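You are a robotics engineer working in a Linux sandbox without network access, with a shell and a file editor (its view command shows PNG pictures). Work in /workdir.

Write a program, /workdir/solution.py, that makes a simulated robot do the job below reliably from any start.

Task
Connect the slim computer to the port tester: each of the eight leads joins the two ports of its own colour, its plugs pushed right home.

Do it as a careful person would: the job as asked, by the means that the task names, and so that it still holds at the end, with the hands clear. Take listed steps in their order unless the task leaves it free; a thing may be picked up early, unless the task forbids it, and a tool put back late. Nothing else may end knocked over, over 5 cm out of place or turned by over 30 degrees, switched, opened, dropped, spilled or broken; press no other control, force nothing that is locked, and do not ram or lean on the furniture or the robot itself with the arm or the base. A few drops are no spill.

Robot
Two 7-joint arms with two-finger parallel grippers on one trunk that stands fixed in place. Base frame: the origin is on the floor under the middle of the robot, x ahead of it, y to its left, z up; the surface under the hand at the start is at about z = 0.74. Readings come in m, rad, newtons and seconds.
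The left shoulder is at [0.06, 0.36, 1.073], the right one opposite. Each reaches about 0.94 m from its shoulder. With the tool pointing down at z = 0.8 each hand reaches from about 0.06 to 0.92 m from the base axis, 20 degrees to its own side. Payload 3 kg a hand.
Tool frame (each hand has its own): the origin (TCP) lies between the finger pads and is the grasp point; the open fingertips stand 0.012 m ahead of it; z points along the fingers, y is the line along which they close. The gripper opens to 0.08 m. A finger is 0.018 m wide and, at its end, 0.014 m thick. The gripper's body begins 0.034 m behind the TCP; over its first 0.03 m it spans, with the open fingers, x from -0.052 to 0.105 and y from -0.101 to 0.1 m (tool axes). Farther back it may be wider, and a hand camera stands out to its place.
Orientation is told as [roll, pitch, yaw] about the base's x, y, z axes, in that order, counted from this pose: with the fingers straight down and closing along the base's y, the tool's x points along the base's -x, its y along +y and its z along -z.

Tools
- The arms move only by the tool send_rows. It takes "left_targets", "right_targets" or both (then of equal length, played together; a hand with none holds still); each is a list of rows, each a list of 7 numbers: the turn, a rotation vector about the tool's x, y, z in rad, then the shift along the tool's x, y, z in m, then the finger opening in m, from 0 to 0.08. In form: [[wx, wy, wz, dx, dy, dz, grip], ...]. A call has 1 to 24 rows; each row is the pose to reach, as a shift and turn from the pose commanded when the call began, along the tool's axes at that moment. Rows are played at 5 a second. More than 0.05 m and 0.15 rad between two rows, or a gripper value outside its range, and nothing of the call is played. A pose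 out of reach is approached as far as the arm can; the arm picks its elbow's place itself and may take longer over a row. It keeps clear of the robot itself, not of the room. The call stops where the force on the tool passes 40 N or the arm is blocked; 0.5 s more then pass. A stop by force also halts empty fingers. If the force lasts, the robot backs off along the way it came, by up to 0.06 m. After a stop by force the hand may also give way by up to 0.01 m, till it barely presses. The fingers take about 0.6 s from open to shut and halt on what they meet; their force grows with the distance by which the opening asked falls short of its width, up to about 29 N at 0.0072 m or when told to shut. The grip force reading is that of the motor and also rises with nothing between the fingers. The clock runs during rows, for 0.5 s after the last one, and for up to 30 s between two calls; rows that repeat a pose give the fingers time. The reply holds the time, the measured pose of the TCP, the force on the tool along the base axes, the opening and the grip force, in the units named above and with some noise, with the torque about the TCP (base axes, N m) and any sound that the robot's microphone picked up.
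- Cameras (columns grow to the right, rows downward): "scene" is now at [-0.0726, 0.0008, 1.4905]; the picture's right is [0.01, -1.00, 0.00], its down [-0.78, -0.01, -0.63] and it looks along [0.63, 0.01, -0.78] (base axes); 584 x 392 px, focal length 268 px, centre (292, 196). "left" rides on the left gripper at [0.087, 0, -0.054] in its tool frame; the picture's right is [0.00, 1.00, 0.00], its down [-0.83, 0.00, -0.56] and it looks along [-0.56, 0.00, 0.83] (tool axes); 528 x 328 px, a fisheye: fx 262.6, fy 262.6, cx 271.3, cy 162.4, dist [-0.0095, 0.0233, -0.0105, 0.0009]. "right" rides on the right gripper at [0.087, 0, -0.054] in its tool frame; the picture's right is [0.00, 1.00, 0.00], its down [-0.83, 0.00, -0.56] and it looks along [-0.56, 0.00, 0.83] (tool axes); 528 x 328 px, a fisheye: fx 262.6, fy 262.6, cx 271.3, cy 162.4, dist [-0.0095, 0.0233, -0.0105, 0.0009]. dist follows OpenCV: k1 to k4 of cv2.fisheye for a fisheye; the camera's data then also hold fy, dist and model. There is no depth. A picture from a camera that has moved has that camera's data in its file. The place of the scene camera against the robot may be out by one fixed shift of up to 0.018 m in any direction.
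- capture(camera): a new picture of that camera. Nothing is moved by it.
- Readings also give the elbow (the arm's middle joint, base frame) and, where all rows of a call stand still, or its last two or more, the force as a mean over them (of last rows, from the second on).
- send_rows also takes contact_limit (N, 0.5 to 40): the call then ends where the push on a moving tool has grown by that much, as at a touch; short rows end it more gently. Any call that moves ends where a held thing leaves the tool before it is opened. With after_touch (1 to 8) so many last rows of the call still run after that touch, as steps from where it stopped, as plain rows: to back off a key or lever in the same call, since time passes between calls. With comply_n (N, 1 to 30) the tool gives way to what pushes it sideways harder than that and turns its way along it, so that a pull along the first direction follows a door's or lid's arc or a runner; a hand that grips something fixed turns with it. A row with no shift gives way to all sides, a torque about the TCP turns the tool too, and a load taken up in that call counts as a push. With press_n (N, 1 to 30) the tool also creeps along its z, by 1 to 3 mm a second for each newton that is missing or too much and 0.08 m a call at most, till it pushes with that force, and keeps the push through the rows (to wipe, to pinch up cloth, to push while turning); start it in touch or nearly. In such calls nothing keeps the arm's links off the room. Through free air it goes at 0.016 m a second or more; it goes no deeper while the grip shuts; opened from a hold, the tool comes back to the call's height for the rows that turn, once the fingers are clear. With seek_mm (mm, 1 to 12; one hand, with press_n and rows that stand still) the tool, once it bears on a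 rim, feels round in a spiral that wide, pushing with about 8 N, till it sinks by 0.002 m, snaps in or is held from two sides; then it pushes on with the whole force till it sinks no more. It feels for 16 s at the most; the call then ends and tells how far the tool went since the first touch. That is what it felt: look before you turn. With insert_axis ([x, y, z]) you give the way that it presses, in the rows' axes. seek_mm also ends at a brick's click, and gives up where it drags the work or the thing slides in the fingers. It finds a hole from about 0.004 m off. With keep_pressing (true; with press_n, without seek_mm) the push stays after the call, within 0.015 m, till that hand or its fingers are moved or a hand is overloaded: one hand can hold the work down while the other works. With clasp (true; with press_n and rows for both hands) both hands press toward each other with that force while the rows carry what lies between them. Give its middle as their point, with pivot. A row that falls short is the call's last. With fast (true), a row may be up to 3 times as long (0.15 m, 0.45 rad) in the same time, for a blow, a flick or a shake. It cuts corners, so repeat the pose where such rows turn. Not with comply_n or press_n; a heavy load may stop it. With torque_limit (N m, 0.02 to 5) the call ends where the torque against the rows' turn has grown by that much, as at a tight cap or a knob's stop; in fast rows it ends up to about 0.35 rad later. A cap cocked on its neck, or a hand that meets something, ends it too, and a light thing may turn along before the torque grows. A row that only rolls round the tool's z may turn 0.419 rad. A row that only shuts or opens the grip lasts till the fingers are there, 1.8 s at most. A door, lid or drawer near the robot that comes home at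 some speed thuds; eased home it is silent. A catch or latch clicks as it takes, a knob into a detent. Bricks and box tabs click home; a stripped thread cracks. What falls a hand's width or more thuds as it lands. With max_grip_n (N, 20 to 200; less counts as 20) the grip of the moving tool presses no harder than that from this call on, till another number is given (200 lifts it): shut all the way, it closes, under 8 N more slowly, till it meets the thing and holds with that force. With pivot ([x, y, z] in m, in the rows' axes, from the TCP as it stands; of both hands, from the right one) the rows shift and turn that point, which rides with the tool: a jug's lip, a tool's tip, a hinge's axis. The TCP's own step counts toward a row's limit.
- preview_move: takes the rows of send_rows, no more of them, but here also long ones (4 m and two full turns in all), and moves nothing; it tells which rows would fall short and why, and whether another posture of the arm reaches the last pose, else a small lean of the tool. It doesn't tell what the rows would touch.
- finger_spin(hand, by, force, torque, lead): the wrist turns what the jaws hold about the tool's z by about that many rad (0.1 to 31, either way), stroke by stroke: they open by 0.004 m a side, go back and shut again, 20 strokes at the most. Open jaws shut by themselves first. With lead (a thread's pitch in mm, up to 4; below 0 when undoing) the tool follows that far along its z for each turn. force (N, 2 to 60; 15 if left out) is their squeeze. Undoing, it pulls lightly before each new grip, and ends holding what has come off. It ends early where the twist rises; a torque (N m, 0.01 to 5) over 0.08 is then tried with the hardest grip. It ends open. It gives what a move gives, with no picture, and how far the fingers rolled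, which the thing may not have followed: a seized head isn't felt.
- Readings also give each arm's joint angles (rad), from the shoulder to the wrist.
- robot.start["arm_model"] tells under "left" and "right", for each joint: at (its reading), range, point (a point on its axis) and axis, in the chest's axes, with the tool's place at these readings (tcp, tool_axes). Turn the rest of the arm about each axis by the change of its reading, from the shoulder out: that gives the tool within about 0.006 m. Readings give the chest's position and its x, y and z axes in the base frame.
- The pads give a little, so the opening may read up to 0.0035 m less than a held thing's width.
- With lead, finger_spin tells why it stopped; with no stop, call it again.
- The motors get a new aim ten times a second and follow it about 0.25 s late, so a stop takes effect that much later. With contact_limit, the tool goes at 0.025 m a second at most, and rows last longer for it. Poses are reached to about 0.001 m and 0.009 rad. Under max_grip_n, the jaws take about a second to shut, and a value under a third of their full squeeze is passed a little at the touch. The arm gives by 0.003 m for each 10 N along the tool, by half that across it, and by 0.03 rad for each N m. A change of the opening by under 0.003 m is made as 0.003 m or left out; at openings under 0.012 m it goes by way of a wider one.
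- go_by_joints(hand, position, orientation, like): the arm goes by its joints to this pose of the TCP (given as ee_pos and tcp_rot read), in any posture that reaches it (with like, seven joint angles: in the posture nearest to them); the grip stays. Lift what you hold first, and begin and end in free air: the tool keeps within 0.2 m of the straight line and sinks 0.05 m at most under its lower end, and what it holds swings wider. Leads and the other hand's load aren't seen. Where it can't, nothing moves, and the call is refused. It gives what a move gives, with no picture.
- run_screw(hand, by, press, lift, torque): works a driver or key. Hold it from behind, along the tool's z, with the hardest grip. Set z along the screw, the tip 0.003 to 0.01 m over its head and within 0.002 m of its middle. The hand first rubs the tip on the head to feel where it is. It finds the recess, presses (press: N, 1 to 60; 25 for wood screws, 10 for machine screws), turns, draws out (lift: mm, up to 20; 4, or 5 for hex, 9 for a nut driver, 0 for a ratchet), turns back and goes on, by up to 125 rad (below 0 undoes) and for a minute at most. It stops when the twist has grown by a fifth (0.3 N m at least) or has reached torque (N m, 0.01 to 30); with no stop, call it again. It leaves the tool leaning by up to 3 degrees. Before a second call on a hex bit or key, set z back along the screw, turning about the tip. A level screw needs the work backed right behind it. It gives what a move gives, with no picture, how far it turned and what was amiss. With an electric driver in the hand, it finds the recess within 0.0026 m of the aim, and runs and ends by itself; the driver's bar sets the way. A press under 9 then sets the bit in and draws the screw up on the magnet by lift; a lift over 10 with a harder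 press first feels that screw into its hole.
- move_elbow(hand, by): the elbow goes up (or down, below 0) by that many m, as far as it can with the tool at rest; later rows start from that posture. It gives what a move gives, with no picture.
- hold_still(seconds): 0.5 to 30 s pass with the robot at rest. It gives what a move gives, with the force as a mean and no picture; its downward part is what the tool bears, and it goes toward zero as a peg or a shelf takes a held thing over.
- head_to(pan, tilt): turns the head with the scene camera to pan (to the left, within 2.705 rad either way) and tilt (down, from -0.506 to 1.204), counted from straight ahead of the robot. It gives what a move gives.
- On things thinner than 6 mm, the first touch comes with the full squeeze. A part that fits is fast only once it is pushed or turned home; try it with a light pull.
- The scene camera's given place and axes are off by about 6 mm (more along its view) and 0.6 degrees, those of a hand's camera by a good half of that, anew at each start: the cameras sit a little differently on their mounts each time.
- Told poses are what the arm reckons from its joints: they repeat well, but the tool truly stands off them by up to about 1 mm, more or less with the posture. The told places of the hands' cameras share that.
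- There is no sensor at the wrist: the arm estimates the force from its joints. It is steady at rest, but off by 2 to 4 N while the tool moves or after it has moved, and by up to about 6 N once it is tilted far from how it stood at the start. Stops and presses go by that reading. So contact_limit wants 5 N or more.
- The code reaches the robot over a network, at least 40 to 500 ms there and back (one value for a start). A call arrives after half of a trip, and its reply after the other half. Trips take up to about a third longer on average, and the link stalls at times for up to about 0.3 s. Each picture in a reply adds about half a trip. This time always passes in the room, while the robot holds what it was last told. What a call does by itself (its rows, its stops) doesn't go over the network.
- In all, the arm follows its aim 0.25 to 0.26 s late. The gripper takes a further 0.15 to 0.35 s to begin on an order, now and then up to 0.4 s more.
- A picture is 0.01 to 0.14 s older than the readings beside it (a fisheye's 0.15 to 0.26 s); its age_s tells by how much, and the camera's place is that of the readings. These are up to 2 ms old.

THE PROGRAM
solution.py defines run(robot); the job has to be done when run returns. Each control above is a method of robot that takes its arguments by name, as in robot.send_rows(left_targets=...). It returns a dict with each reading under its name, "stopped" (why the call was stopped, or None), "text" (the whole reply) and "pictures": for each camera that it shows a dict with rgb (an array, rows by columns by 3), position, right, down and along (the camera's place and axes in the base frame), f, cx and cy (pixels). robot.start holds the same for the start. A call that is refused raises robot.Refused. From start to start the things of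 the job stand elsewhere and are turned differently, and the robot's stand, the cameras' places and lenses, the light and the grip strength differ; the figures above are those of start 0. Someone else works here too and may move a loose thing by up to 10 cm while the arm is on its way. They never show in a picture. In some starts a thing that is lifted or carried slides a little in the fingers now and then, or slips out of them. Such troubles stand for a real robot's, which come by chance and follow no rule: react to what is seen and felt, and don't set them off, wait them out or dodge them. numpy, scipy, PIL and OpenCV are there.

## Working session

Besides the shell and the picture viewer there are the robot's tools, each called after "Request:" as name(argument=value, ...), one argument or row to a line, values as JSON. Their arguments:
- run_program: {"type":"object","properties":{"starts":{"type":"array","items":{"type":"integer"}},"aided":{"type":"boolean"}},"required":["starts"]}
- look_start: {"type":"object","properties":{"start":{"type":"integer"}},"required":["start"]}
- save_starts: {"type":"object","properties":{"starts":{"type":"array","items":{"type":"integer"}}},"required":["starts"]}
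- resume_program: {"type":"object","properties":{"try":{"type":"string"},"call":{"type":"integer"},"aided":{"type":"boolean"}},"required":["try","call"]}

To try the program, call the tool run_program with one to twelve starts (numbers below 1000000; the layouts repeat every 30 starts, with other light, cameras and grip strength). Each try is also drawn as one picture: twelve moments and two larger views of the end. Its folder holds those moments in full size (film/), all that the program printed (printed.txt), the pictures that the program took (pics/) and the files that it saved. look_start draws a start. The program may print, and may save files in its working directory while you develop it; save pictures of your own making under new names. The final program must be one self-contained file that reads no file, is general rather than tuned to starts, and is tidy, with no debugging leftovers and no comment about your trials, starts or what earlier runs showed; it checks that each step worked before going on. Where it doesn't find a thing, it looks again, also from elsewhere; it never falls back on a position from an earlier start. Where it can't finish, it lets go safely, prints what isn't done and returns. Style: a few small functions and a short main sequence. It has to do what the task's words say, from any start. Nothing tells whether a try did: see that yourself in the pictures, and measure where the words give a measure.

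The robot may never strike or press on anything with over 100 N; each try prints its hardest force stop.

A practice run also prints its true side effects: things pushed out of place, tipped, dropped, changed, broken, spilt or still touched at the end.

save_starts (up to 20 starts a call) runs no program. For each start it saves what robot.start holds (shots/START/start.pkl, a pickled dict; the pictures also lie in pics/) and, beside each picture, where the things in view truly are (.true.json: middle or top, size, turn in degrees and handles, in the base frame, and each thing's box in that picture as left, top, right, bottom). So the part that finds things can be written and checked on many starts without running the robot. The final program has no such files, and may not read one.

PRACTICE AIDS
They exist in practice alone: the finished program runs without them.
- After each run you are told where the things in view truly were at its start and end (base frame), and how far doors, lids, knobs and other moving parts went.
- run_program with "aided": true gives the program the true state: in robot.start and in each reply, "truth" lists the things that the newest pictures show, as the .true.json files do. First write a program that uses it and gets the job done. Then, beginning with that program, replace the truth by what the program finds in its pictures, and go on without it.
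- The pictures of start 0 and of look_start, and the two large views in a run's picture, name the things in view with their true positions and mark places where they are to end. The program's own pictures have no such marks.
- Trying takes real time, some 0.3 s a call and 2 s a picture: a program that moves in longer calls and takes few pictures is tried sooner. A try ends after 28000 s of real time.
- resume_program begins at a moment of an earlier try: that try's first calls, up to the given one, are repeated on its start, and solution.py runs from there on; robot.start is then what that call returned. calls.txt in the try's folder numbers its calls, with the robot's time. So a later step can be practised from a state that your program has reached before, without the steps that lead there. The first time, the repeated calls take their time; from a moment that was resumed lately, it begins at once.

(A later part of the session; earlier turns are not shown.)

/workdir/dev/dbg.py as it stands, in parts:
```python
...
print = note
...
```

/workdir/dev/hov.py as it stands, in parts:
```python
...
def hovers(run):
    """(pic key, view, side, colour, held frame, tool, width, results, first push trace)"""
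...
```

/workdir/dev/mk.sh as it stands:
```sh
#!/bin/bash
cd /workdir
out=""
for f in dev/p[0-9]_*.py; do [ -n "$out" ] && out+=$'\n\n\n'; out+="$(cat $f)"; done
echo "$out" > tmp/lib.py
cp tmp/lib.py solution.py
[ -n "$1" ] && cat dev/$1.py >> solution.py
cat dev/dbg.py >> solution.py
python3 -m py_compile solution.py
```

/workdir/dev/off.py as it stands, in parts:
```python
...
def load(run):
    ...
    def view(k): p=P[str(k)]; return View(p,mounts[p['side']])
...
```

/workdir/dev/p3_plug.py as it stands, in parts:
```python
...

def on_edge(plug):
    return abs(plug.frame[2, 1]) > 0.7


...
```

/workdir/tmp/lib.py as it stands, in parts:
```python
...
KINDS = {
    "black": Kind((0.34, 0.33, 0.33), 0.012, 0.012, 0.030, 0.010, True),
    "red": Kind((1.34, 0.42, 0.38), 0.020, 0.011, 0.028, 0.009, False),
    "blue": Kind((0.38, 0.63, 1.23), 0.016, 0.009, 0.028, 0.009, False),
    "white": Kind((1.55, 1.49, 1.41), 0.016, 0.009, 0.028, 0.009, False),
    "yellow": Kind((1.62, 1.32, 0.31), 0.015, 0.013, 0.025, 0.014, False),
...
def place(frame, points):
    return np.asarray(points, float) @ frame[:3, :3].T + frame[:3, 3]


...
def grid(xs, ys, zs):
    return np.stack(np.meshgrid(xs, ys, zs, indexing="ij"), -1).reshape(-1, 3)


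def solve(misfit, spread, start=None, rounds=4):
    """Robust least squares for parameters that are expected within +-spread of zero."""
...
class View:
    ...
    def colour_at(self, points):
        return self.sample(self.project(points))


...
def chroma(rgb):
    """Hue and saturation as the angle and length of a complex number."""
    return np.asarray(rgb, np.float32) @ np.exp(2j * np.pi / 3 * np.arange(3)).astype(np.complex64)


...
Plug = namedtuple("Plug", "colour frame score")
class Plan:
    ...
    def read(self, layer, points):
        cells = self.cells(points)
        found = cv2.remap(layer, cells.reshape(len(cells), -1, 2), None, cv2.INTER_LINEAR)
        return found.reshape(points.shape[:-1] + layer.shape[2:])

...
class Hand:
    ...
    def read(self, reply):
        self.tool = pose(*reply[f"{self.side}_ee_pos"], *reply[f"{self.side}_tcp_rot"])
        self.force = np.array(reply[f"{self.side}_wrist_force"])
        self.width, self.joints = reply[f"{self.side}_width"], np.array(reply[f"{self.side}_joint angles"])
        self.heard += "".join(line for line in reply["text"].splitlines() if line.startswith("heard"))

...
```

View /workdir/tmp/a.png

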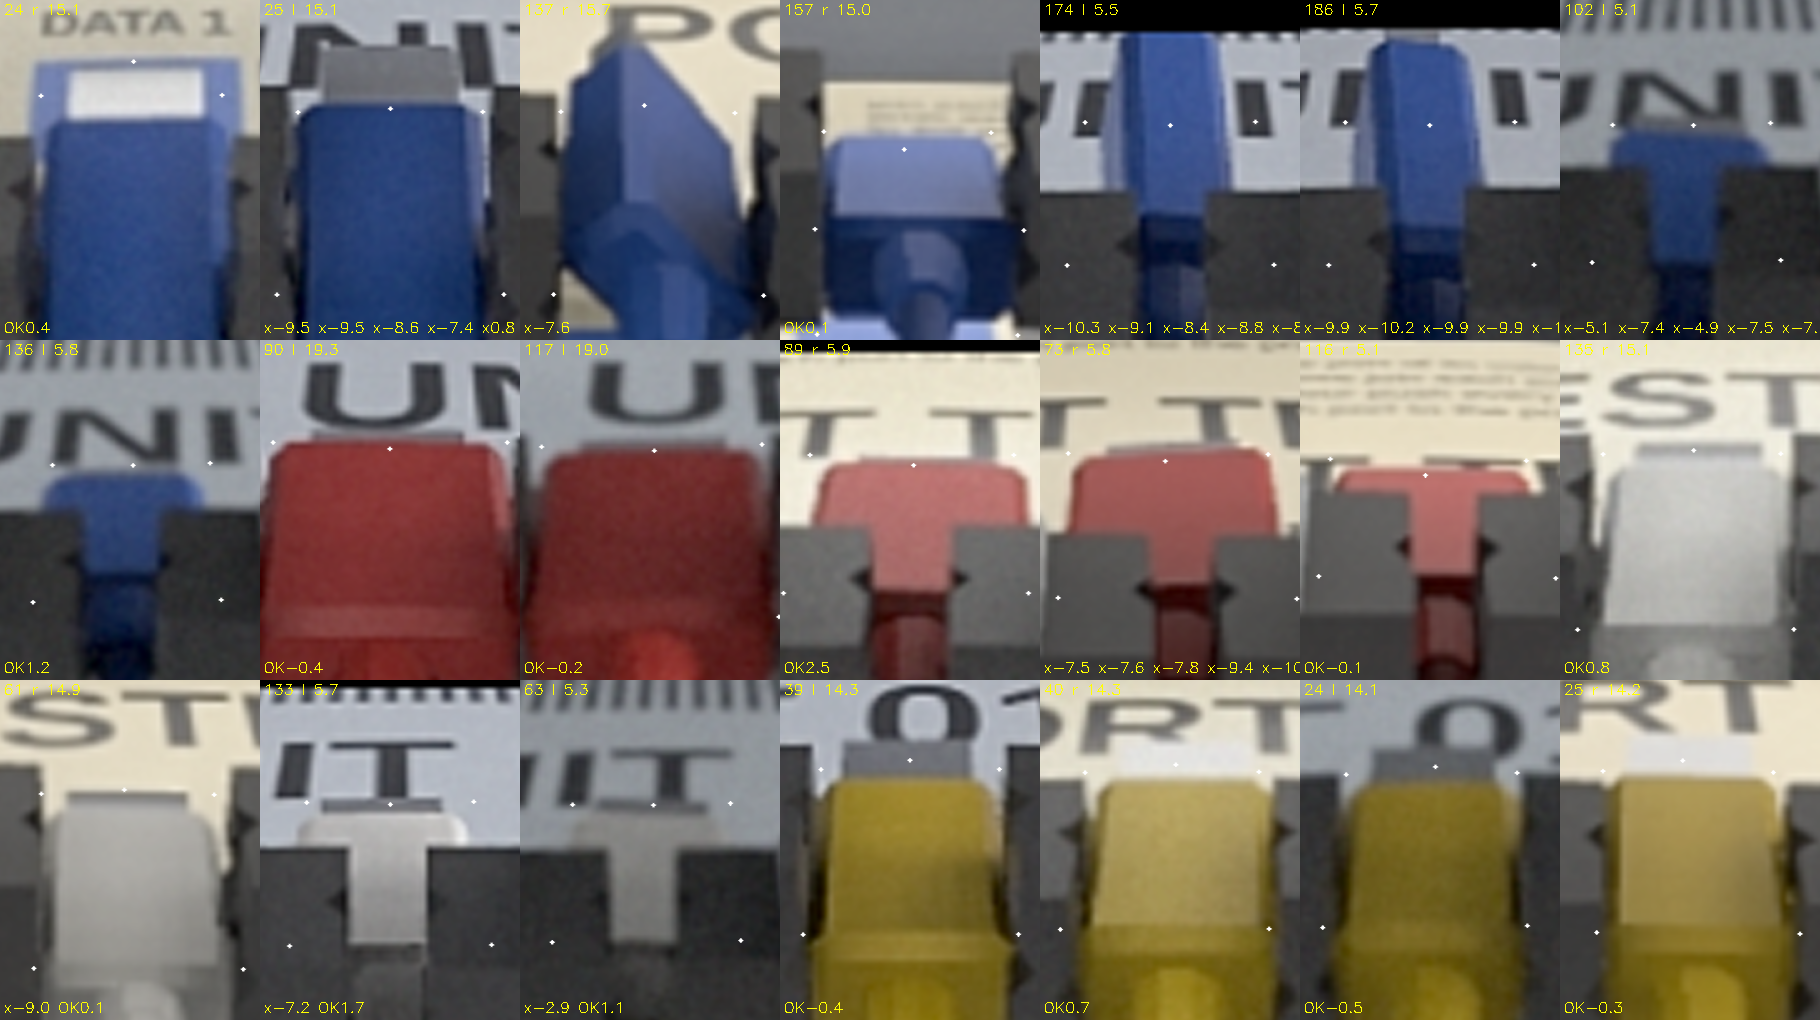

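```bash
cd /workdir; cat dev/t_plan.py | head -30; python3 - <<'E'
import pickle
P=pickle.load(open('runs/008_start31/pics.pkl','rb')); print(list(P))
E
python3 - <<'E'
import pickle,cv2,numpy as np
ims=[]
for s,k in ((31,'L'),(33,'R'),(34,'R'),(35,'L'),(38,'L'),(38,'R')):
    P=pickle.load(open(f'/workdir/runs/008_start{s}/pics.pkl','rb'))
    im=P[k]['rgb'][::-1,::-1][20:300,40:490]
    im=cv2.resize(im,None,fx=1.4,fy=1.4,interpolation=cv2.INTER_CUBIC); cv2.putText(im,f'{s}{k}',(10,25),0,.8,(255,255,0),2); ims.append(im)
cv2.imwrite('/workdir/tmp/a.png',np.vstack([np.hstack(ims[:3]),np.hstack(ims[3:])])[...,::-1])
E
```

```text
import pickle,time,sys
exec(open('tmp/lib.py').read())
B=pickle.load(open('tmp/boxes.pkl','rb'))
RK={30:'R2',31:'R',32:'R',33:'R',34:'R',35:'R',36:'R',37:'R2',38:'R2',39:'R2',40:'R',41:'R'}
ims=[]
for s in map(int,sys.argv[1:]):
    P=pickle.load(open(f'runs/008_start{s}/pics.pkl','rb'))
    bl,br=B[s,'L'][0],B[s,RK[s]][0]
    x0=(bl[0,3]+br[0,3])/2; y0=(bl[1,3]+br[1,3])/2; st=.00125
    fr=pose(x0,y0,TABLE+.004)
    hid=np.zeros((328,528),bool)
    a=Plan(View(P['L2'],np.zeros(6)),fr,(-.36,.06),(0,.56),st,hid).rgb
    b=Plan(View(P['R2'],np.zeros(6)),fr,(-.36,.06),(-.56,0),st,hid).rgb
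    im=np.hstack([b,a]).astype(np.uint8).copy()
    for bx in (bl,br):
        for d,c in ((0,(255,0,0)),(.105,(255,0,255))):
            p=local(fr,place(level(bx),[(0.05,.133,0),(-d,.133,0),(-d,-.133,0),(0.05,-.133,0)]))
            cv2.polylines(im,[np.stack([(p[:,1]+.56)/st,(p[:,0]+.36)/st],1).astype(np.int32)],False,c,1)
    im=im[::-1,::-1].copy(); cv2.putText(im,f"{s} x0={x0:.2f} y0={y0:.2f}",(5,25),0,.7,(255,255,0),2); ims.append(im)
cv2.imwrite('tmp/a.png',np.vstack([np.hstack(ims[i:i+2]) for i in range(0,len(ims),2)])[...,::-1])
['L', 'R', 'L2', 'R2']
```

View /workdir/tmp/a.png

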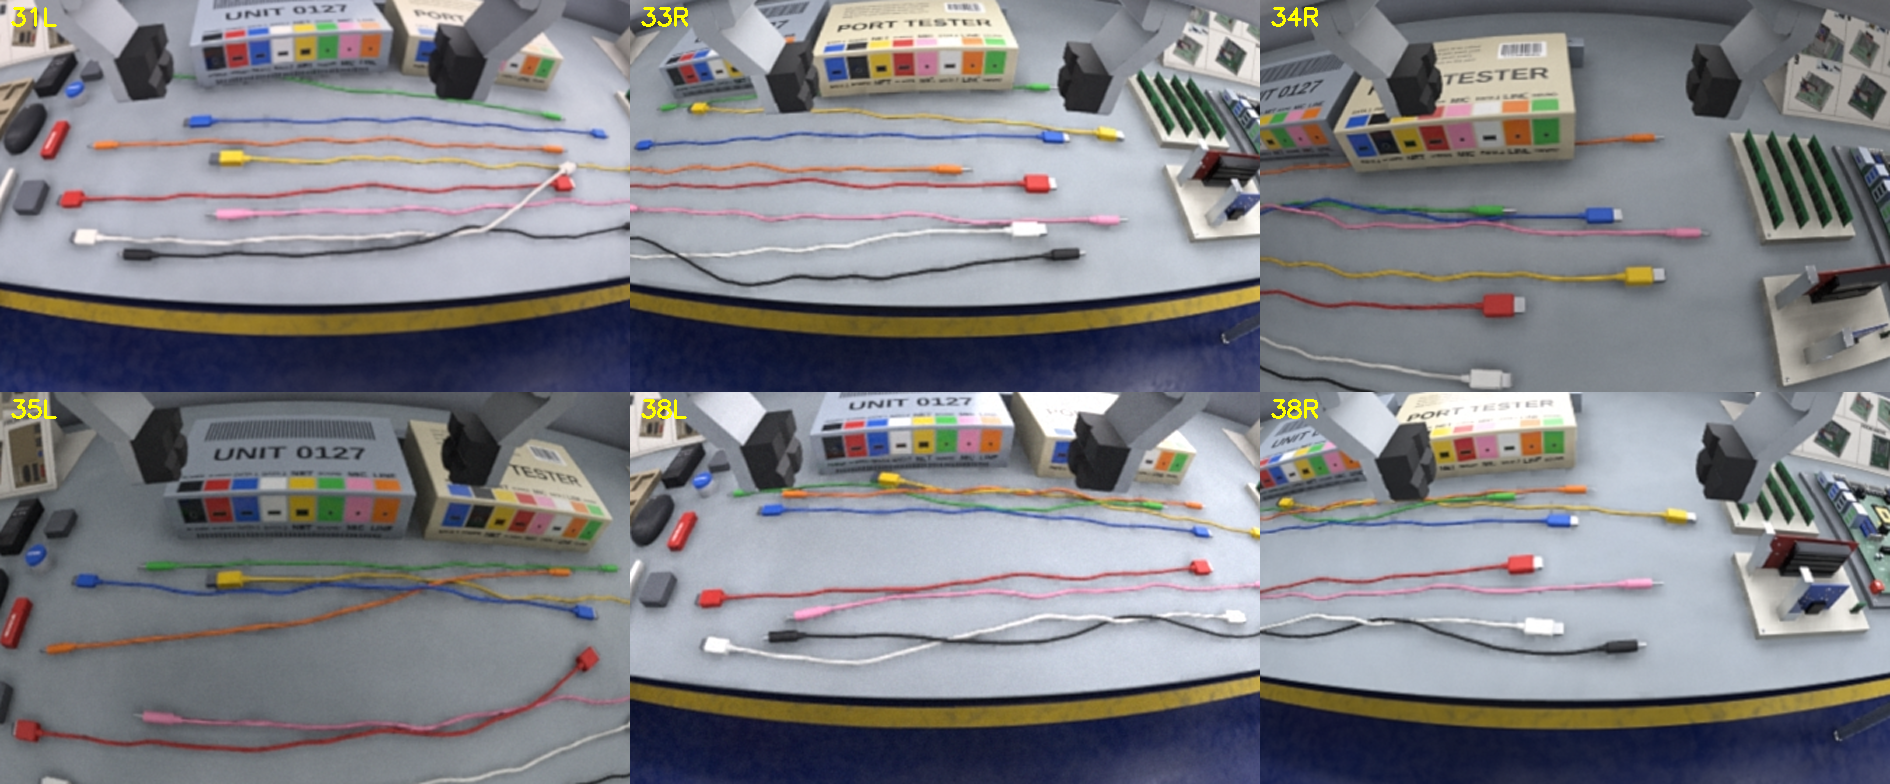

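```bash
cd /workdir; python3 dev/t_held.py all 024_start90 024_start96 | cut -c1-110
```

```text
90 124 r bla bod tip [0.08 0.58 1.14] roll -0.00 pitch 0.02 front 3 rear 2 n 6 OK0.8
96 127 r bla bod tip [-0.08 -0.91 -0.05] roll -0.00 pitch 0.02 front 1 rear 0 n 2 OK0.5
90 123 l bla rel tip [-0.14  0.39 -1.89] roll 0.00 pitch 0.08 front 7 rear 1 n 13 OK2.1
96 126 l bla rel tip [ 0.05  0.25 -1.04] roll -0.00 pitch -0.00 front 8 rear 0 n 10 OK1.2
90  24 r blu bod tip [-0.1  -0.   -2.05] roll -0.00 pitch 0.02 front 8 rear 1 n 9 OK0.4
90  25 l blu bod tip [ 0.12 -1.29  2.06] roll 0.00 pitch -0.05 front 8 rear 0 n 11 x-9.5 x-9.5 x-8.6 x-7.4 x0.
96 137 r blu bod tip [-0.    0.28 -0.88] roll -0.00 pitch 0.00 front 0 rear 0 n 3 x-7.6
96 157 r blu bod tip [-0.02 -0.18 -0.16] roll 0.00 pitch 0.00 front 7 rear 0 n 8 OK0.1
90 174 l blu rel tip [0.   0.   0.12] roll -0.00 pitch 0.00 front 1 rear 0 n 1 x-10.3 x-9.1 x-8.4 x-8.8 x-8.5
90 186 l blu rel tip [ 0.   -0.55 -0.84] roll 0.06 pitch -0.02 front 1 rear 0 n 5 x-9.9 x-10.2 x-9.9 x-9.9 x-1
96 102 l blu rel tip [-0.07  0.42 -1.27] roll 0.05 pitch 0.06 front 5 rear 3 n 11 x-5.1 x-7.4 x-4.9 x-7.5 x-7.
96 136 l blu rel tip [-0.01  0.   -0.43] roll 0.10 pitch -0.00 front 7 rear 0 n 7 OK1.2
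90 113 l gre bod tip [ 0.36 -0.02  0.99] roll -0.00 pitch -0.08 front 8 rear 0 n 9 OK0.1
90 114 r gre bod tip [0.04 0.   1.13] roll -0.00 pitch -0.02 front 2 rear 0 n 2 OK1.7
90  73 l ora bod tip [0.02 0.76 0.02] roll 0.00 pitch -0.02 front 5 rear 0 n 8 OK0.4
90  74 r ora bod tip [-0.13  0.   -1.26] roll -0.00 pitch 0.02 front 4 rear 3 n 11 OK0.8
96  51 l ora bod tip [-0.02  1.26 -0.6 ] roll -0.00 pitch -0.01 front 2 rear 0 n 3 OK1.1
96  52 r ora bod tip [-0.03 -0.23  0.29] roll 0.00 pitch -0.01 front 5 rear 0 n 8 OK0.4
90  55 l pin bod tip [0.02 0.29 0.5 ] roll 0.00 pitch -0.01 front 5 rear 0 n 8 OK0.6
90  56 r pin bod tip [ 0.29 -0.01  2.27] roll -0.00 pitch -0.12 front 1 rear 0 n 4 OK1.4
96  35 r pin bod tip [-0.15 -1.02  2.62] roll 0.00 pitch -0.13 front 5 rear 0 n 8 OK0.8
96  34 l pin rel tip [ 0.02 -0.44  0.02] roll -0.00 pitch -0.01 front 2 rear 0 n 4 OK-0.1
90  90 l red bod tip [1.34 0.42 1.09] roll -0.00 pitch -0.05 front 1 rear 0 n 5 OK-0.4
96 117 l red bod tip [ 0.25 -0.42  1.74] roll -0.00 pitch -0.06 front 4 rear 2 n 8 OK-0.2
90  89 r red rel tip [-0.16 -1.1  -0.34] roll 0.02 pitch 0.04 front 6 rear 5 n 17 OK2.5
96  73 r red rel tip [0.07 0.22 1.21] roll 0.01 pitch 0.03 front 4 rear 4 n 11 x-7.5 x-7.6 x-7.8 x-9.4 x-10.0
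96 116 r red rel tip [-0.04 -0.28 -0.52] roll -0.13 pitch 0.05 front 4 rear 3 n 8 OK-0.1
90 135 r whi bod tip [-0.02  0.52 -0.2 ] roll -0.00 pitch 0.05 front 8 rear 5 n 16 OK0.8
96  61 r whi bod tip [-0.13 -0.95  0.38] roll 0.00 pitch -0.05 front 7 rear 0 n 9 x-9.0 OK0.1
90 133 l whi rel tip [ 0.51 -0.05 -1.61] roll -0.02 pitch 0.07 front 8 rear 5 n 14 x-7.2 OK1.7
96  63 l whi rel tip [-0.06  0.3  -1.39] roll 0.06 pitch 0.07 front 9 rear 5 n 15 x-2.9 OK1.1
90  39 l yel bod tip [-0.01  0.03  0.02] roll -0.00 pitch -0.02 front 8 rear 0 n 10 OK-0.4
90  40 r yel bod tip [-0.06 -0.78 -1.23] roll 0.00 pitch 0.06 front 9 rear 4 n 16 OK0.7
96  24 l yel bod tip [-0.05 -0.28 -1.57] roll 0.00 pitch 0.07 front 3 rear 2 n 8 OK-0.5
96  25 r yel bod tip [-0.08 -0.4  -1.11] roll 0.00 pitch 0.07 front 1 rear 2 n 4 OK-0.3
```

View /workdir/tmp/a.png

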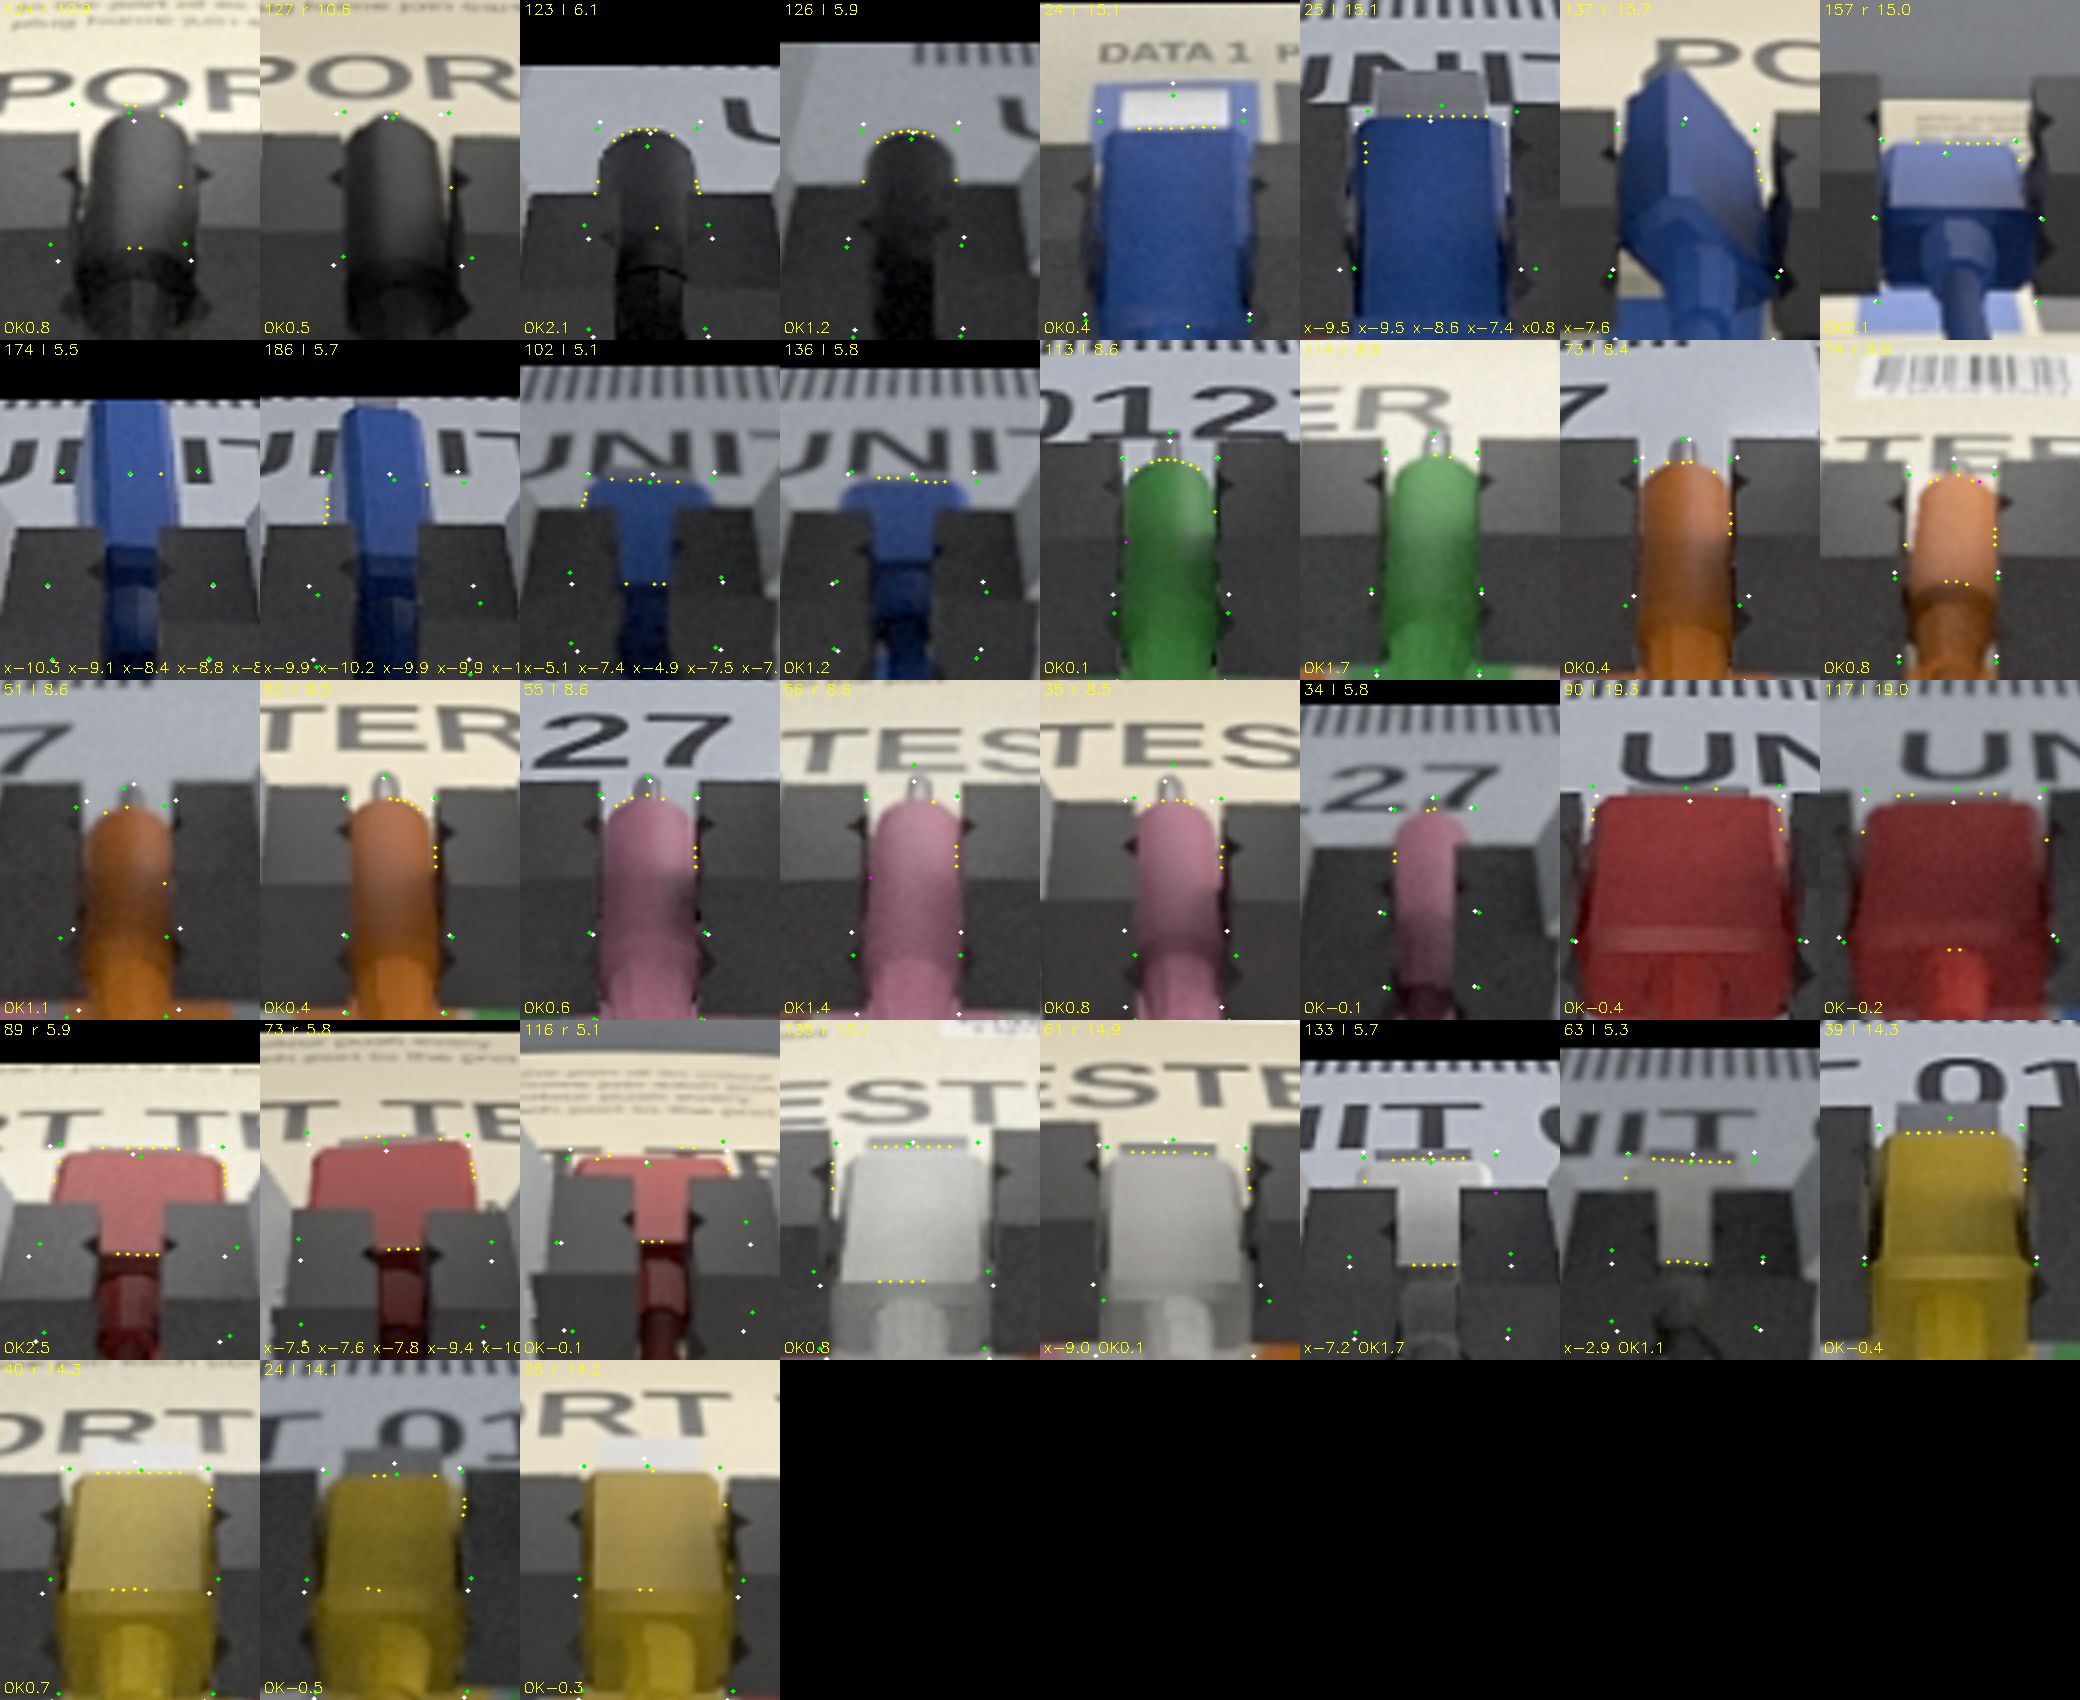

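```bash
cd /workdir; python3 - <<'E'
import re
def show(run,key,n):
    L=open(f'runs/{run}/log.txt').read().split('\n'); i=[k for k,l in enumerate(L) if f' p{key+1}] box' in l][0]
    print('--',run,key); c=0
    for l in L[i:i+80]:
        t=re.sub(r' +',' ',l[l.index(']')+1:]).replace('[ ','[').replace(' ]',']')
        if 'push' in t or 'reply' in t: print(t[:90])
        if 'pushed' in t:
            c+=1
            if c==n or 'snap' in t: break
show('024_start90',133,2); show('024_start96',63,2); show('024_start96',102,2); show('024_start96',73,1);show('024_start96',136,1)
E
```

```text
-- 024_start90 133
 push -11.0 [-10.8 0.5 -0.4] [2.7 -1.7 -3.4] 0.0057 0
 push -9.0 [-9. 0.9 -0.6] [1.6 -2.1 -3.8] 0.0057 0
 push -7.0 [-7.2 1.1 -0.9] [-0.8 -0.1 -3.3] 0.0057 0
 push -5.0 [-7.2 0.3 -0.6] [-4.6 0.5 -4.2] 0.0057 0
 push -3.0 [-7.2 0.1 -0.6] [-9.9 -0.4 -3.8] 0.0057 0
 pushed left white (0, 0) -7.2 
 push -11.0 [-10.8 0.1 -0.6] [2. 0.3 -4.] 0.0057 0
 push -9.0 [-8.8 0.4 0.1] [3.4 -2.1 -2.4] 0.0057 0
 push -7.0 [-7.1 0.3 -0.3] [1.5 -2. -1.] 0.0057 0
 push -5.0 [-5.8 0.2 -0.2] [-2.1 -0.9 -3.3] 0.0057 0
 push -3.0 [-5. 0.1 -0.5] [-6. -0.6 -2.6] 0.0057 0
 push -1.0 [-3.5 0. -0.6] [-8.3 -0.7 -3.2] 0.0057 0
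 push 1.0 [-2.7 -0. -0.2] [-13.2 -1. -1.2] 0.0057 0
 reply: heard: snap
 push 2.7 [0.7 0.3 0.4] [-5.9 -0.8 -4.] 0.0057 0
 push 4.7 [1.6 0. 0.] [-7.4 -2.5 -2.8] 0.0057 0
 push 6.7 [1.7 0.1 -0.4] [-12.2 -2.5 -2.3] 0.0057 0
 pushed left white (0, 0.0015) 1.7 heard: snap
-- 024_start96 63
 push -11.0 [-11.1 -0.6 -0.3] [-0.4 -0.2 -0.3] 0.0051 0
 push -9.0 [-8.8 0.2 0.7] [-1. -0.8 -0.6] 0.0051 0
 push -7.0 [-7.2 0.4 0.8] [-3. -1.6 0.1] 0.0051 0
 push -5.0 [-6.1 0.2 0.7] [-4.9 -0.7 0.1] 0.0051 0
 push -3.0 [-5.5 -0.1 0.8] [-8.5 -1.2 0.9] 0.005 0
 push -1.0 [-5.4 -0.3 0.7] [-12.7 -0.3 0.6] 0.005 0
 push 1.0 [-5.3 -0.3 0.3] [-18.4 0.4 1.8] 0.005 0
 push 1.7 [-5. -0.5 -1.1] [-19.3 0.2 0.3] 0.005 1
 push 2.1 [-2.9 -0.6 0.3] [-14. -1. 0.2] 0.005 2
 pushed left white (0, 0) -2.9 
 push -11.0 [-10.6 0.4 -0.5] [-0.1 -0.5 0.1] 0.0051 0
 push -9.0 [-8.7 -0.2 -0.1] [-1.1 -0.8 1.1] 0.0051 0
 push -7.0 [-7. 0.3 0.7] [-2.9 -1.3 0.2] 0.0051 0
 push -5.0 [-6.2 -0. 0.6] [-5.4 -1.2 0.6] 0.005 0
 push -3.0 [-5. -0.2 0.7] [-9. -0.3 1.4] 0.005 0
 push -1.0 [-4.5 -0.4 0.7] [-10.9 -0.8 0.6] 0.005 0
 push 1.0 [-3.5 -0.6 0.5] [-14.9 0.1 1.6] 0.005 0
 push 2.9 [-2.9 -0.9 0.2] [-16. -0.3 0.4] 0.005 0
 reply: heard: snap
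 push 4.3 [1. -0.8 0.6] [-10.1 -1.3 -0.5] 0.005 0
 push 6.3 [1.1 -0.9 0.3] [-15. 0.4 1.5] 0.005 0
 pushed left white (0, 0.0015) 1.1 heard: snap
-- 024_start96 102
 push -11.0 [-10.8 -0.2 0.1] [-0.5 -0.1 0.2] 0.0051 0
 push -9.0 [-8.8 0.2 0.1] [-0.3 -0.7 0.7] 0.0051 0
 push -7.0 [-7.1 -0.4 0.2] [-1.9 -0.4 0.6] 0.0051 0
 push -5.0 [-6.3 -0.2 0.4] [-4.3 -1.7 -0.4] 0.0051 0
 push -3.0 [-5.5 -0.5 0.5] [-8.3 -1.2 0.2] 0.0051 0
 push -1.0 [-5.5 -0.7 0.4] [-15.4 -0.1 2.] 0.0051 0
 push 0.8 [-5.4 -0.7 0.4] [-17.3 0.1 1.2] 0.0051 0
 push 2.0 [-5.3 -0.8 -0.7] [-19.5 -1. 0.3] 0.0051 1
 push 2.3 [-5.1 -0.6 -1.1] [-19.2 0.6 1.2] 0.0051 2
 pushed left blue (0, 0) -5.1 
 push -11.0 [-10.5 -0.2 0.6] [-0.3 0. -0.] 0.0051 0
 push -9.0 [-8.5 -0.4 0.2] [-0.6 0.8 0.4] 0.0051 0
 push -7.0 [-7.5 -0.1 0.1] [-3.3 1.1 0.3] 0.0051 0
 push -5.0 [-7.5 -0.2 0.] [-8.3 1.3 0.7] 0.0051 0
 push -3.0 [-7.4 -0.4 -0.3] [-12.2 2.8 -0.1] 0.0051 0
 pushed left blue (0, 0.0015) -7.4 
-- 024_start96 73
 push -11.0 [-11.1 0.1 0.2] [-1. 0.1 -0.7] 0.005 0
 push -9.0 [-9.6 -0. 0.7] [-2.6 0.2 -0.6] 0.005 0
 push -7.0 [-8.5 0.2 0.6] [-4.5 -0.4 -0.2] 0.005 0
 push -5.0 [-7.8 0.5 0.4] [-6.8 1.3 0.9] 0.005 0
 push -3.0 [-7.7 0.4 0.4] [-11.9 1. 1.] 0.005 0
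 push -1.0 [-7.5 0.3 -0.6] [-18.5 -1.1 1.2] 0.005 0
 pushed right red (0, 0) -7.5 
-- 024_start96 136
 push -11.0 [-11.5 0.1 0.6] [-1.2 0.4 -0.9] 0.0058 0
 push -9.0 [-9.7 -0.4 0.2] [-1.4 -0.2 -0.3] 0.0058 0
 push -7.0 [-7.5 -0. 1.6] [-2.2 -0.3 0.2] 0.0058 0
 push -5.0 [-6.6 -0.7 1.2] [-4.9 -0.1 1.6] 0.0058 0
 push -3.0 [-5.2 -1.2 1.2] [-8.2 -0.1 2.] 0.0058 0
 push -1.0 [-4.8 -1.2 1.3] [-11.2 -1. 1.8] 0.0058 0
 push 1.0 [-3.7 -1.4 0.7] [-12.8 0.1 1.6] 0.0058 0
 push 3.0 [-3.1 -1.1 0.2] [-16.7 -0.1 2.7] 0.0058 0
 push 4.6 [-2.3 -1.1 0.1] [-19.3 0.2 2.4] 0.0058 0
 reply: heard: snap
 push 5.3 [1.1 -0.8 0.7] [-10.7 2. -0.1] 0.0058 1
 push 7.3 [1.2 -0.9 0.3] [-14.6 2. 1.9] 0.0058 1
 pushed left blue (0, 0) 1.2 heard: snap
```

```bash
cd /workdir; cat > dev/t_front.py <<'E'
exec(open('/workdir/dev/hov.py').read().split("if __name__")[0])
np.set_printoptions(precision=3,suppress=True,linewidth=170)
def front_edge(view, plug):
    kind = KINDS[plug.colour]
    across = np.linspace(-1, 1, 15) * (kind.width / 2 - 0.003)
    heights = np.arange(-0.005, 0.005, 0.0001)
    rgb = view.colour_at(place(plug.frame, grid([-0.0012], across, kind.height / 2 + heights))).reshape(len(across), -1, 3)
    inside = np.median(rgb[:, 10:25], (0, 1))
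    if plug.colour == "white":
        unlike = np.linalg.norm(rgb - np.median(rgb[:, 10:25], 1)[:, None], axis=2)
    else:
        unlike = -(chroma(rgb) / chroma(inside)).real
    rise = gaussian_filter1d(unlike, 3, order=1)
    mean = np.median(rise, 0)
    first = np.argmax(mean > 0.4 * mean.max())
    peak = first + mean[first:first + 8].argmax()
    weight = (rise.clip(1e-9) * np.exp(-((heights - heights[peak]) / 0.0012) ** 2)) ** 4
    found = weight @ heights / weight.sum(1)
    x = solve(lambda x: (x[0] + x[1] * across - found) / 0.00006, [0.005, 0.3], np.array([heights[peak], 0.0]), rounds=8)
    return x, np.median(abs(x[0] + x[1] * across - found)), across, found
if __name__=='__main__':
    H=[h for r in sys.argv[1:] for h in hovers(r) if not KINDS[h['colour']].round]
    H.sort(key=lambda h:(h['width']<.007,h['colour'])); ims=[]
    for h in H:
        F=h['tool']@h['frame']; x,err,ac,fo=front_edge(h['view'],Plug(h['colour'],F,1)); kd=KINDS[h['colour']]
        print(h['run'][1:3],h['run'][-2:],h['key'].rjust(3),h['side'][0],h['colour'][:3],'rel' if h['width']<.007 else 'bod','dz %5.2f roll %6.3f err %.2f'%(x[0]*1000,x[1],err*1000),' '.join(h['res'])[:30])
E
python3 dev/t_front.py 024_start90 024_start96 018_start60 018_start66 017_start64 017_start60
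```

```text
24 90  24 r blu bod dz -2.33 roll -0.012 err 0.01 OK0.4
24 90  25 l blu bod dz  1.33 roll -0.001 err 0.02 x-9.5 x-9.5 x-8.6 x-7.4 x0.8
24 96 137 r blu bod dz  2.81 roll  0.029 err 0.66 x-7.6
24 96 157 r blu bod dz -0.02 roll -0.002 err 0.01 OK0.1
18 60  56 r blu bod dz -0.78 roll  0.003 err 0.01 OK2.3
18 60  90 l blu bod dz -0.69 roll  0.018 err 0.02 OK0.0
18 66  29 r blu bod dz -0.85 roll -0.007 err 0.05 OK1.1
17 64  57 r blu bod dz  0.49 roll -0.013 err 0.02 x0.005435577165455823 x0.00505
17 64  94 r blu bod dz  1.32 roll -0.008 err 0.02 x0.006022608790434787 x0.00122
24 90  90 l red bod dz  0.58 roll  0.008 err 0.01 OK-0.4
24 96 117 l red bod dz -0.02 roll -0.004 err 0.02 OK-0.2
18 66  86 l red bod dz -0.96 roll  0.004 err 0.01 OK-0.2
24 90 135 r whi bod dz  0.38 roll  0.001 err 0.04 OK0.8
24 96  61 r whi bod dz -0.40 roll  0.016 err 0.01 x-9.0 OK0.1
18 60  76 r whi bod dz  2.45 roll -0.002 err 0.04 OK0.2
18 66  59 l whi bod dz -0.74 roll -0.019 err 0.03 OK-0.3
18 66 128 r whi bod dz  0.09 roll -0.002 err 0.03 OK1.2
17 64  71 l whi bod dz -1.49 roll  0.003 err 0.04 x-0.010277880965780832 x-0.003
17 64 136 l whi bod dz -1.98 roll -0.030 err 0.07 x-0.010124635297567514 x-0.009
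17 64 165 r whi bod dz  2.61 roll  0.016 err 0.03 x-0.006222402448509385 x-0.006
17 60  59 l whi bod dz  0.39 roll -0.004 err 0.01 OK-0.0011602959409171114
17 60 107 r whi bod dz -0.94 roll  0.015 err 0.02 x-0.009000018473016501 OK-0.00
24 90  39 l yel bod dz -0.48 roll  0.002 err 0.01 OK-0.4
24 90  40 r yel bod dz -0.33 roll -0.001 err 0.02 OK0.7
24 96  24 l yel bod dz -0.54 roll -0.009 err 0.01 OK-0.5
24 96  25 r yel bod dz  0.01 roll  0.008 err 0.01 OK-0.3
18 60  36 r yel bod dz  0.50 roll -0.001 err 0.01 OK0.1
18 66  43 r yel bod dz -1.76 roll  0.005 err 0.02 x-3.6 OK0.4
17 64  31 r yel bod dz  0.77 roll -0.007 err 0.01 OK0.0034987660289695134
17 64  49 l yel bod dz -2.70 roll  0.007 err 0.02 x-0.005795456963763165 x-0.005
17 64 128 l yel bod dz -2.37 roll  0.019 err 0.02 x-0.015310299972668036 x-0.006
17 60  41 r yel bod dz -1.96 roll  0.023 err 0.03 x-0.005280538658129635 OK-0.00
24 90 174 l blu rel dz  0.65 roll -0.036 err 0.34 x-10.3 x-9.1 x-8.4 x-8.8 x-8.5
24 90 186 l blu rel dz  2.06 roll  0.001 err 0.55 x-9.9 x-10.2 x-9.9 x-9.9 x-10.
24 96 102 l blu rel dz -0.85 roll  0.047 err 0.02 x-5.1 x-7.4 x-4.9 x-7.5 x-7.4
24 96 136 l blu rel dz -0.95 roll -0.004 err 0.03 OK1.2
18 66 163 l blu rel dz -2.45 roll -0.001 err 0.01 OK1.8
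17 60  68 l blu rel dz  0.73 roll -0.007 err 0.01 OK-0.0022224598012115866
24 90  89 r red rel dz -0.56 roll  0.004 err 0.03 OK2.5
24 96  73 r red rel dz  0.50 roll -0.044 err 0.02 x-7.5 x-7.6 x-7.8 x-9.4 x-10.0
24 96 116 r red rel dz -0.69 roll  0.003 err 0.01 OK-0.1
18 60  83 r red rel dz -1.04 roll  0.009 err 0.02 OK2.3
18 60  97 l red rel dz -1.27 roll  0.000 err 0.01 OK2.4
18 66 135 r red rel dz -1.35 roll  0.001 err 0.03 OK2.5
17 60  83 l red rel dz  0.40 roll -0.007 err 0.01 OK-0.0026125065196890055
24 90 133 l whi rel dz -0.60 roll -0.002 err 0.03 x-7.2 OK1.7
24 96  63 l whi rel dz -0.63 roll  0.048 err 0.03 x-2.9 OK1.1
18 60 111 l whi rel dz -1.63 roll -0.009 err 0.03 OK2.0
18 60 132 l yel rel dz  1.04 roll -0.024 err 0.01 x-12.3 x-12.3 x-12.1 x-12.2 x-
18 60 177 l yel rel dz  0.61 roll -0.045 err 0.02 x-12.1 x-12.5 x-11.7 x-12.2 x-
18 60 203 l yel rel dz  0.80 roll -0.023 err 0.02 x-12.4 x-12.7 x-12.4 x-12.8 x-
18 60 222 l yel rel dz  3.95 roll  0.042 err 0.29 x-12.3 x-12.4 x-11.8 x-12.1 x-
18 66  93 l yel rel dz -1.87 roll -0.011 err 0.02 x-5.9 OK0.1
```

```bash
cd /workdir; mkdir -p old/v4 && cp dev/p[0-9]_*.py old/v4/; python3 - <<'E'
import sys; sys.path.insert(0,'/workdir/dev'); from ed import *
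import os; os.chdir('/workdir/dev')
print(open('ed.py').read())
E
```

```text
def sub(path, *pairs):
    p='/workdir/dev/'+path; s=open(p).read()
    for a,b in zip(pairs[::2],pairs[1::2]):
        assert s.count(a)==1,(path,s.count(a),a[:60])
        s=s.replace(a,b)
    open(p,'w').write(s)
def cut(path, first, until, new):
    p='/workdir/dev/'+path; s=open(p).read()
    assert s.count(first)==1,(path,s.count(first),first)
    a=s.index(first); b=s.index(until,a+1) if until else len(s)
    open(p,'w').write(s[:a]+new+s[b:])
```

```bash
cd /workdir; python3 - <<'E'
import sys; sys.path.insert(0,'/workdir/dev'); from ed import *
sub('p3_plug.py','''def on_edge(plug):''','''def front_edge(view, plug):
    """How much higher a held plug's front edge is seen than expected, its slope, and how far it is from straight."""
    kind = KINDS[plug.colour]
    across, heights = np.linspace(-1, 1, 15) * (kind.width / 2 - 0.003), np.arange(-0.007, 0.007, 0.0001)
    crown = np.sqrt(kind.width ** 2 / 4 - across ** 2) if kind.round else np.full(15, kind.height / 2)
    points = grid([-0.0003 if kind.round else -0.0012], across, heights).reshape(15, -1, 3) + crown[:, None, None] * (0, 0, 1)
    rgb = view.colour_at(place(plug.frame, points))
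    if plug.colour in ("black", "white"):
        unlike = np.linalg.norm(rgb - np.median(rgb[5:10, 20:45], (0, 1)), axis=2)
    else:
        unlike = -(chroma(rgb) / chroma(kind.tint)).real
    rise = gaussian_filter1d(unlike, 3, order=1).clip(1e-6)
    typical = np.median(rise, 0)
    first = np.argmax(typical > 0.4 * typical.max())
    height = heights[first + typical[first:first + 8].argmax()]
    weight = (rise * np.exp(-((heights - height) / 0.0012) ** 2)) ** 4
    found = weight @ heights / weight.sum(1)
    line = solve(lambda x: (x[0] + x[1] * across - found) / 6e-5, [0.005, 0.3], np.array([height, 0]), rounds=8)
    return *line, np.median(abs(line[0] + line[1] * across - found))


def on_edge(plug):''')
E
dev/mk.sh e7; cat > dev/t_front.py <<'E'
exec(open('/workdir/dev/hov.py').read().split("if __name__")[0])
H=[h for r in sys.argv[1:] for h in hovers(r)]
H.sort(key=lambda h:(h['width']<.007,h['colour'])); last=None
for h in H:
    dz,roll,err=front_edge(h['view'],Plug(h['colour'],h['tool']@h['frame'],1))
    k=(h['colour'],h['width']<.007)
    if k!=last: print('\n',k,end=': ')
    last=k
    print('%.1f/%.2f%s%s'%(dz*1000,roll,'!' if err>1.5e-4 else '',''.join(r[0] for r in h['res'])),end='  ')
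E
python3 dev/t_front.py 024_start90 024_start96 018_start60 018_start66 017_start64 017_start60
```

```text
 ('black', False): 1.4/-0.13!O  0.0/0.04!O  2.0/0.14O  -0.0/-0.17O  0.9/-0.30O  -1.0/0.06O  
 ('blue', False): -2.3/-0.01O  1.3/-0.00xxxxx  6.4/-0.02x  -0.0/-0.00O  -0.8/0.00O  -0.7/0.02O  -0.8/-0.01O  0.5/-0.01xxxxx  1.3/-0.01xxxxx  
 ('green', False): -0.2/0.02O  0.5/-0.03O  -0.4/0.04O  -0.8/0.03O  -0.8/-0.07O  -3.2/0.04xxxxx  -2.9/0.01xxxxx  -3.2/-0.02xxxxx  1.1/0.04O  
 ('orange', False): -0.5/0.10O  -1.0/-0.05O  -0.9/0.01O  0.1/0.02O  -1.4/0.06O  -0.1/0.06O  -0.8/0.06O  -0.8/-0.07O  -0.6/-0.01O  -2.0/0.10xO  
 ('pink', False): 0.1/0.02O  0.1/-0.09O  0.2/-0.05O  0.8/0.04O  -0.8/0.07O  0.1/-0.10O  -0.6/0.04O  1.5/-0.03xxO  0.3/-0.23xxO  -1.5/0.08xO  -0.4/0.07O  
 ('red', False): 0.6/0.01O  -0.0/-0.00O  -1.0/0.00O  
 ('white', False): 0.3/-0.00O  -0.4/0.01xO  2.4/0.00O  -0.8/-0.02O  0.1/0.00O  -3.2/0.01xxxxx  -2.8/0.01!xxxxx  2.6/0.00xxO  0.4/-0.01O  -1.0/0.02xO  
 ('yellow', False): -0.5/0.00O  -0.3/-0.00O  -0.5/-0.01O  0.0/0.01O  0.5/-0.00O  -1.8/0.01xO  0.8/-0.01O  -2.7/0.01xxxxx  -2.4/0.02xxxxx  -2.0/0.02xO  
 ('black', True): -0.9/0.07O  -1.0/0.03O  -3.4/0.07O  -1.8/0.02O  0.7/0.04O  
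 ('blue', True): 5.2/-0.01!xxxxx  4.5/-0.03!xxxxx  -0.9/0.05xxxxx  -1.0/-0.00O  -2.5/-0.00O  0.7/-0.01O  
 ('pink', True): -0.5/0.03O  
 ('red', True): -0.6/0.00O  0.5/-0.04xxxxx  -0.7/0.00O  -1.0/0.01O  -1.3/0.00O  -1.4/0.00O  0.4/-0.01O  
 ('white', True): -0.6/-0.01xO  -0.6/0.05xO  -1.6/-0.02O  
 ('yellow', True): 1.0/-0.02xxxxx  0.6/-0.04xxxxx  0.8/-0.02xxxxx  3.9/0.04!xxxxx  -1.9/-0.01xO  
```

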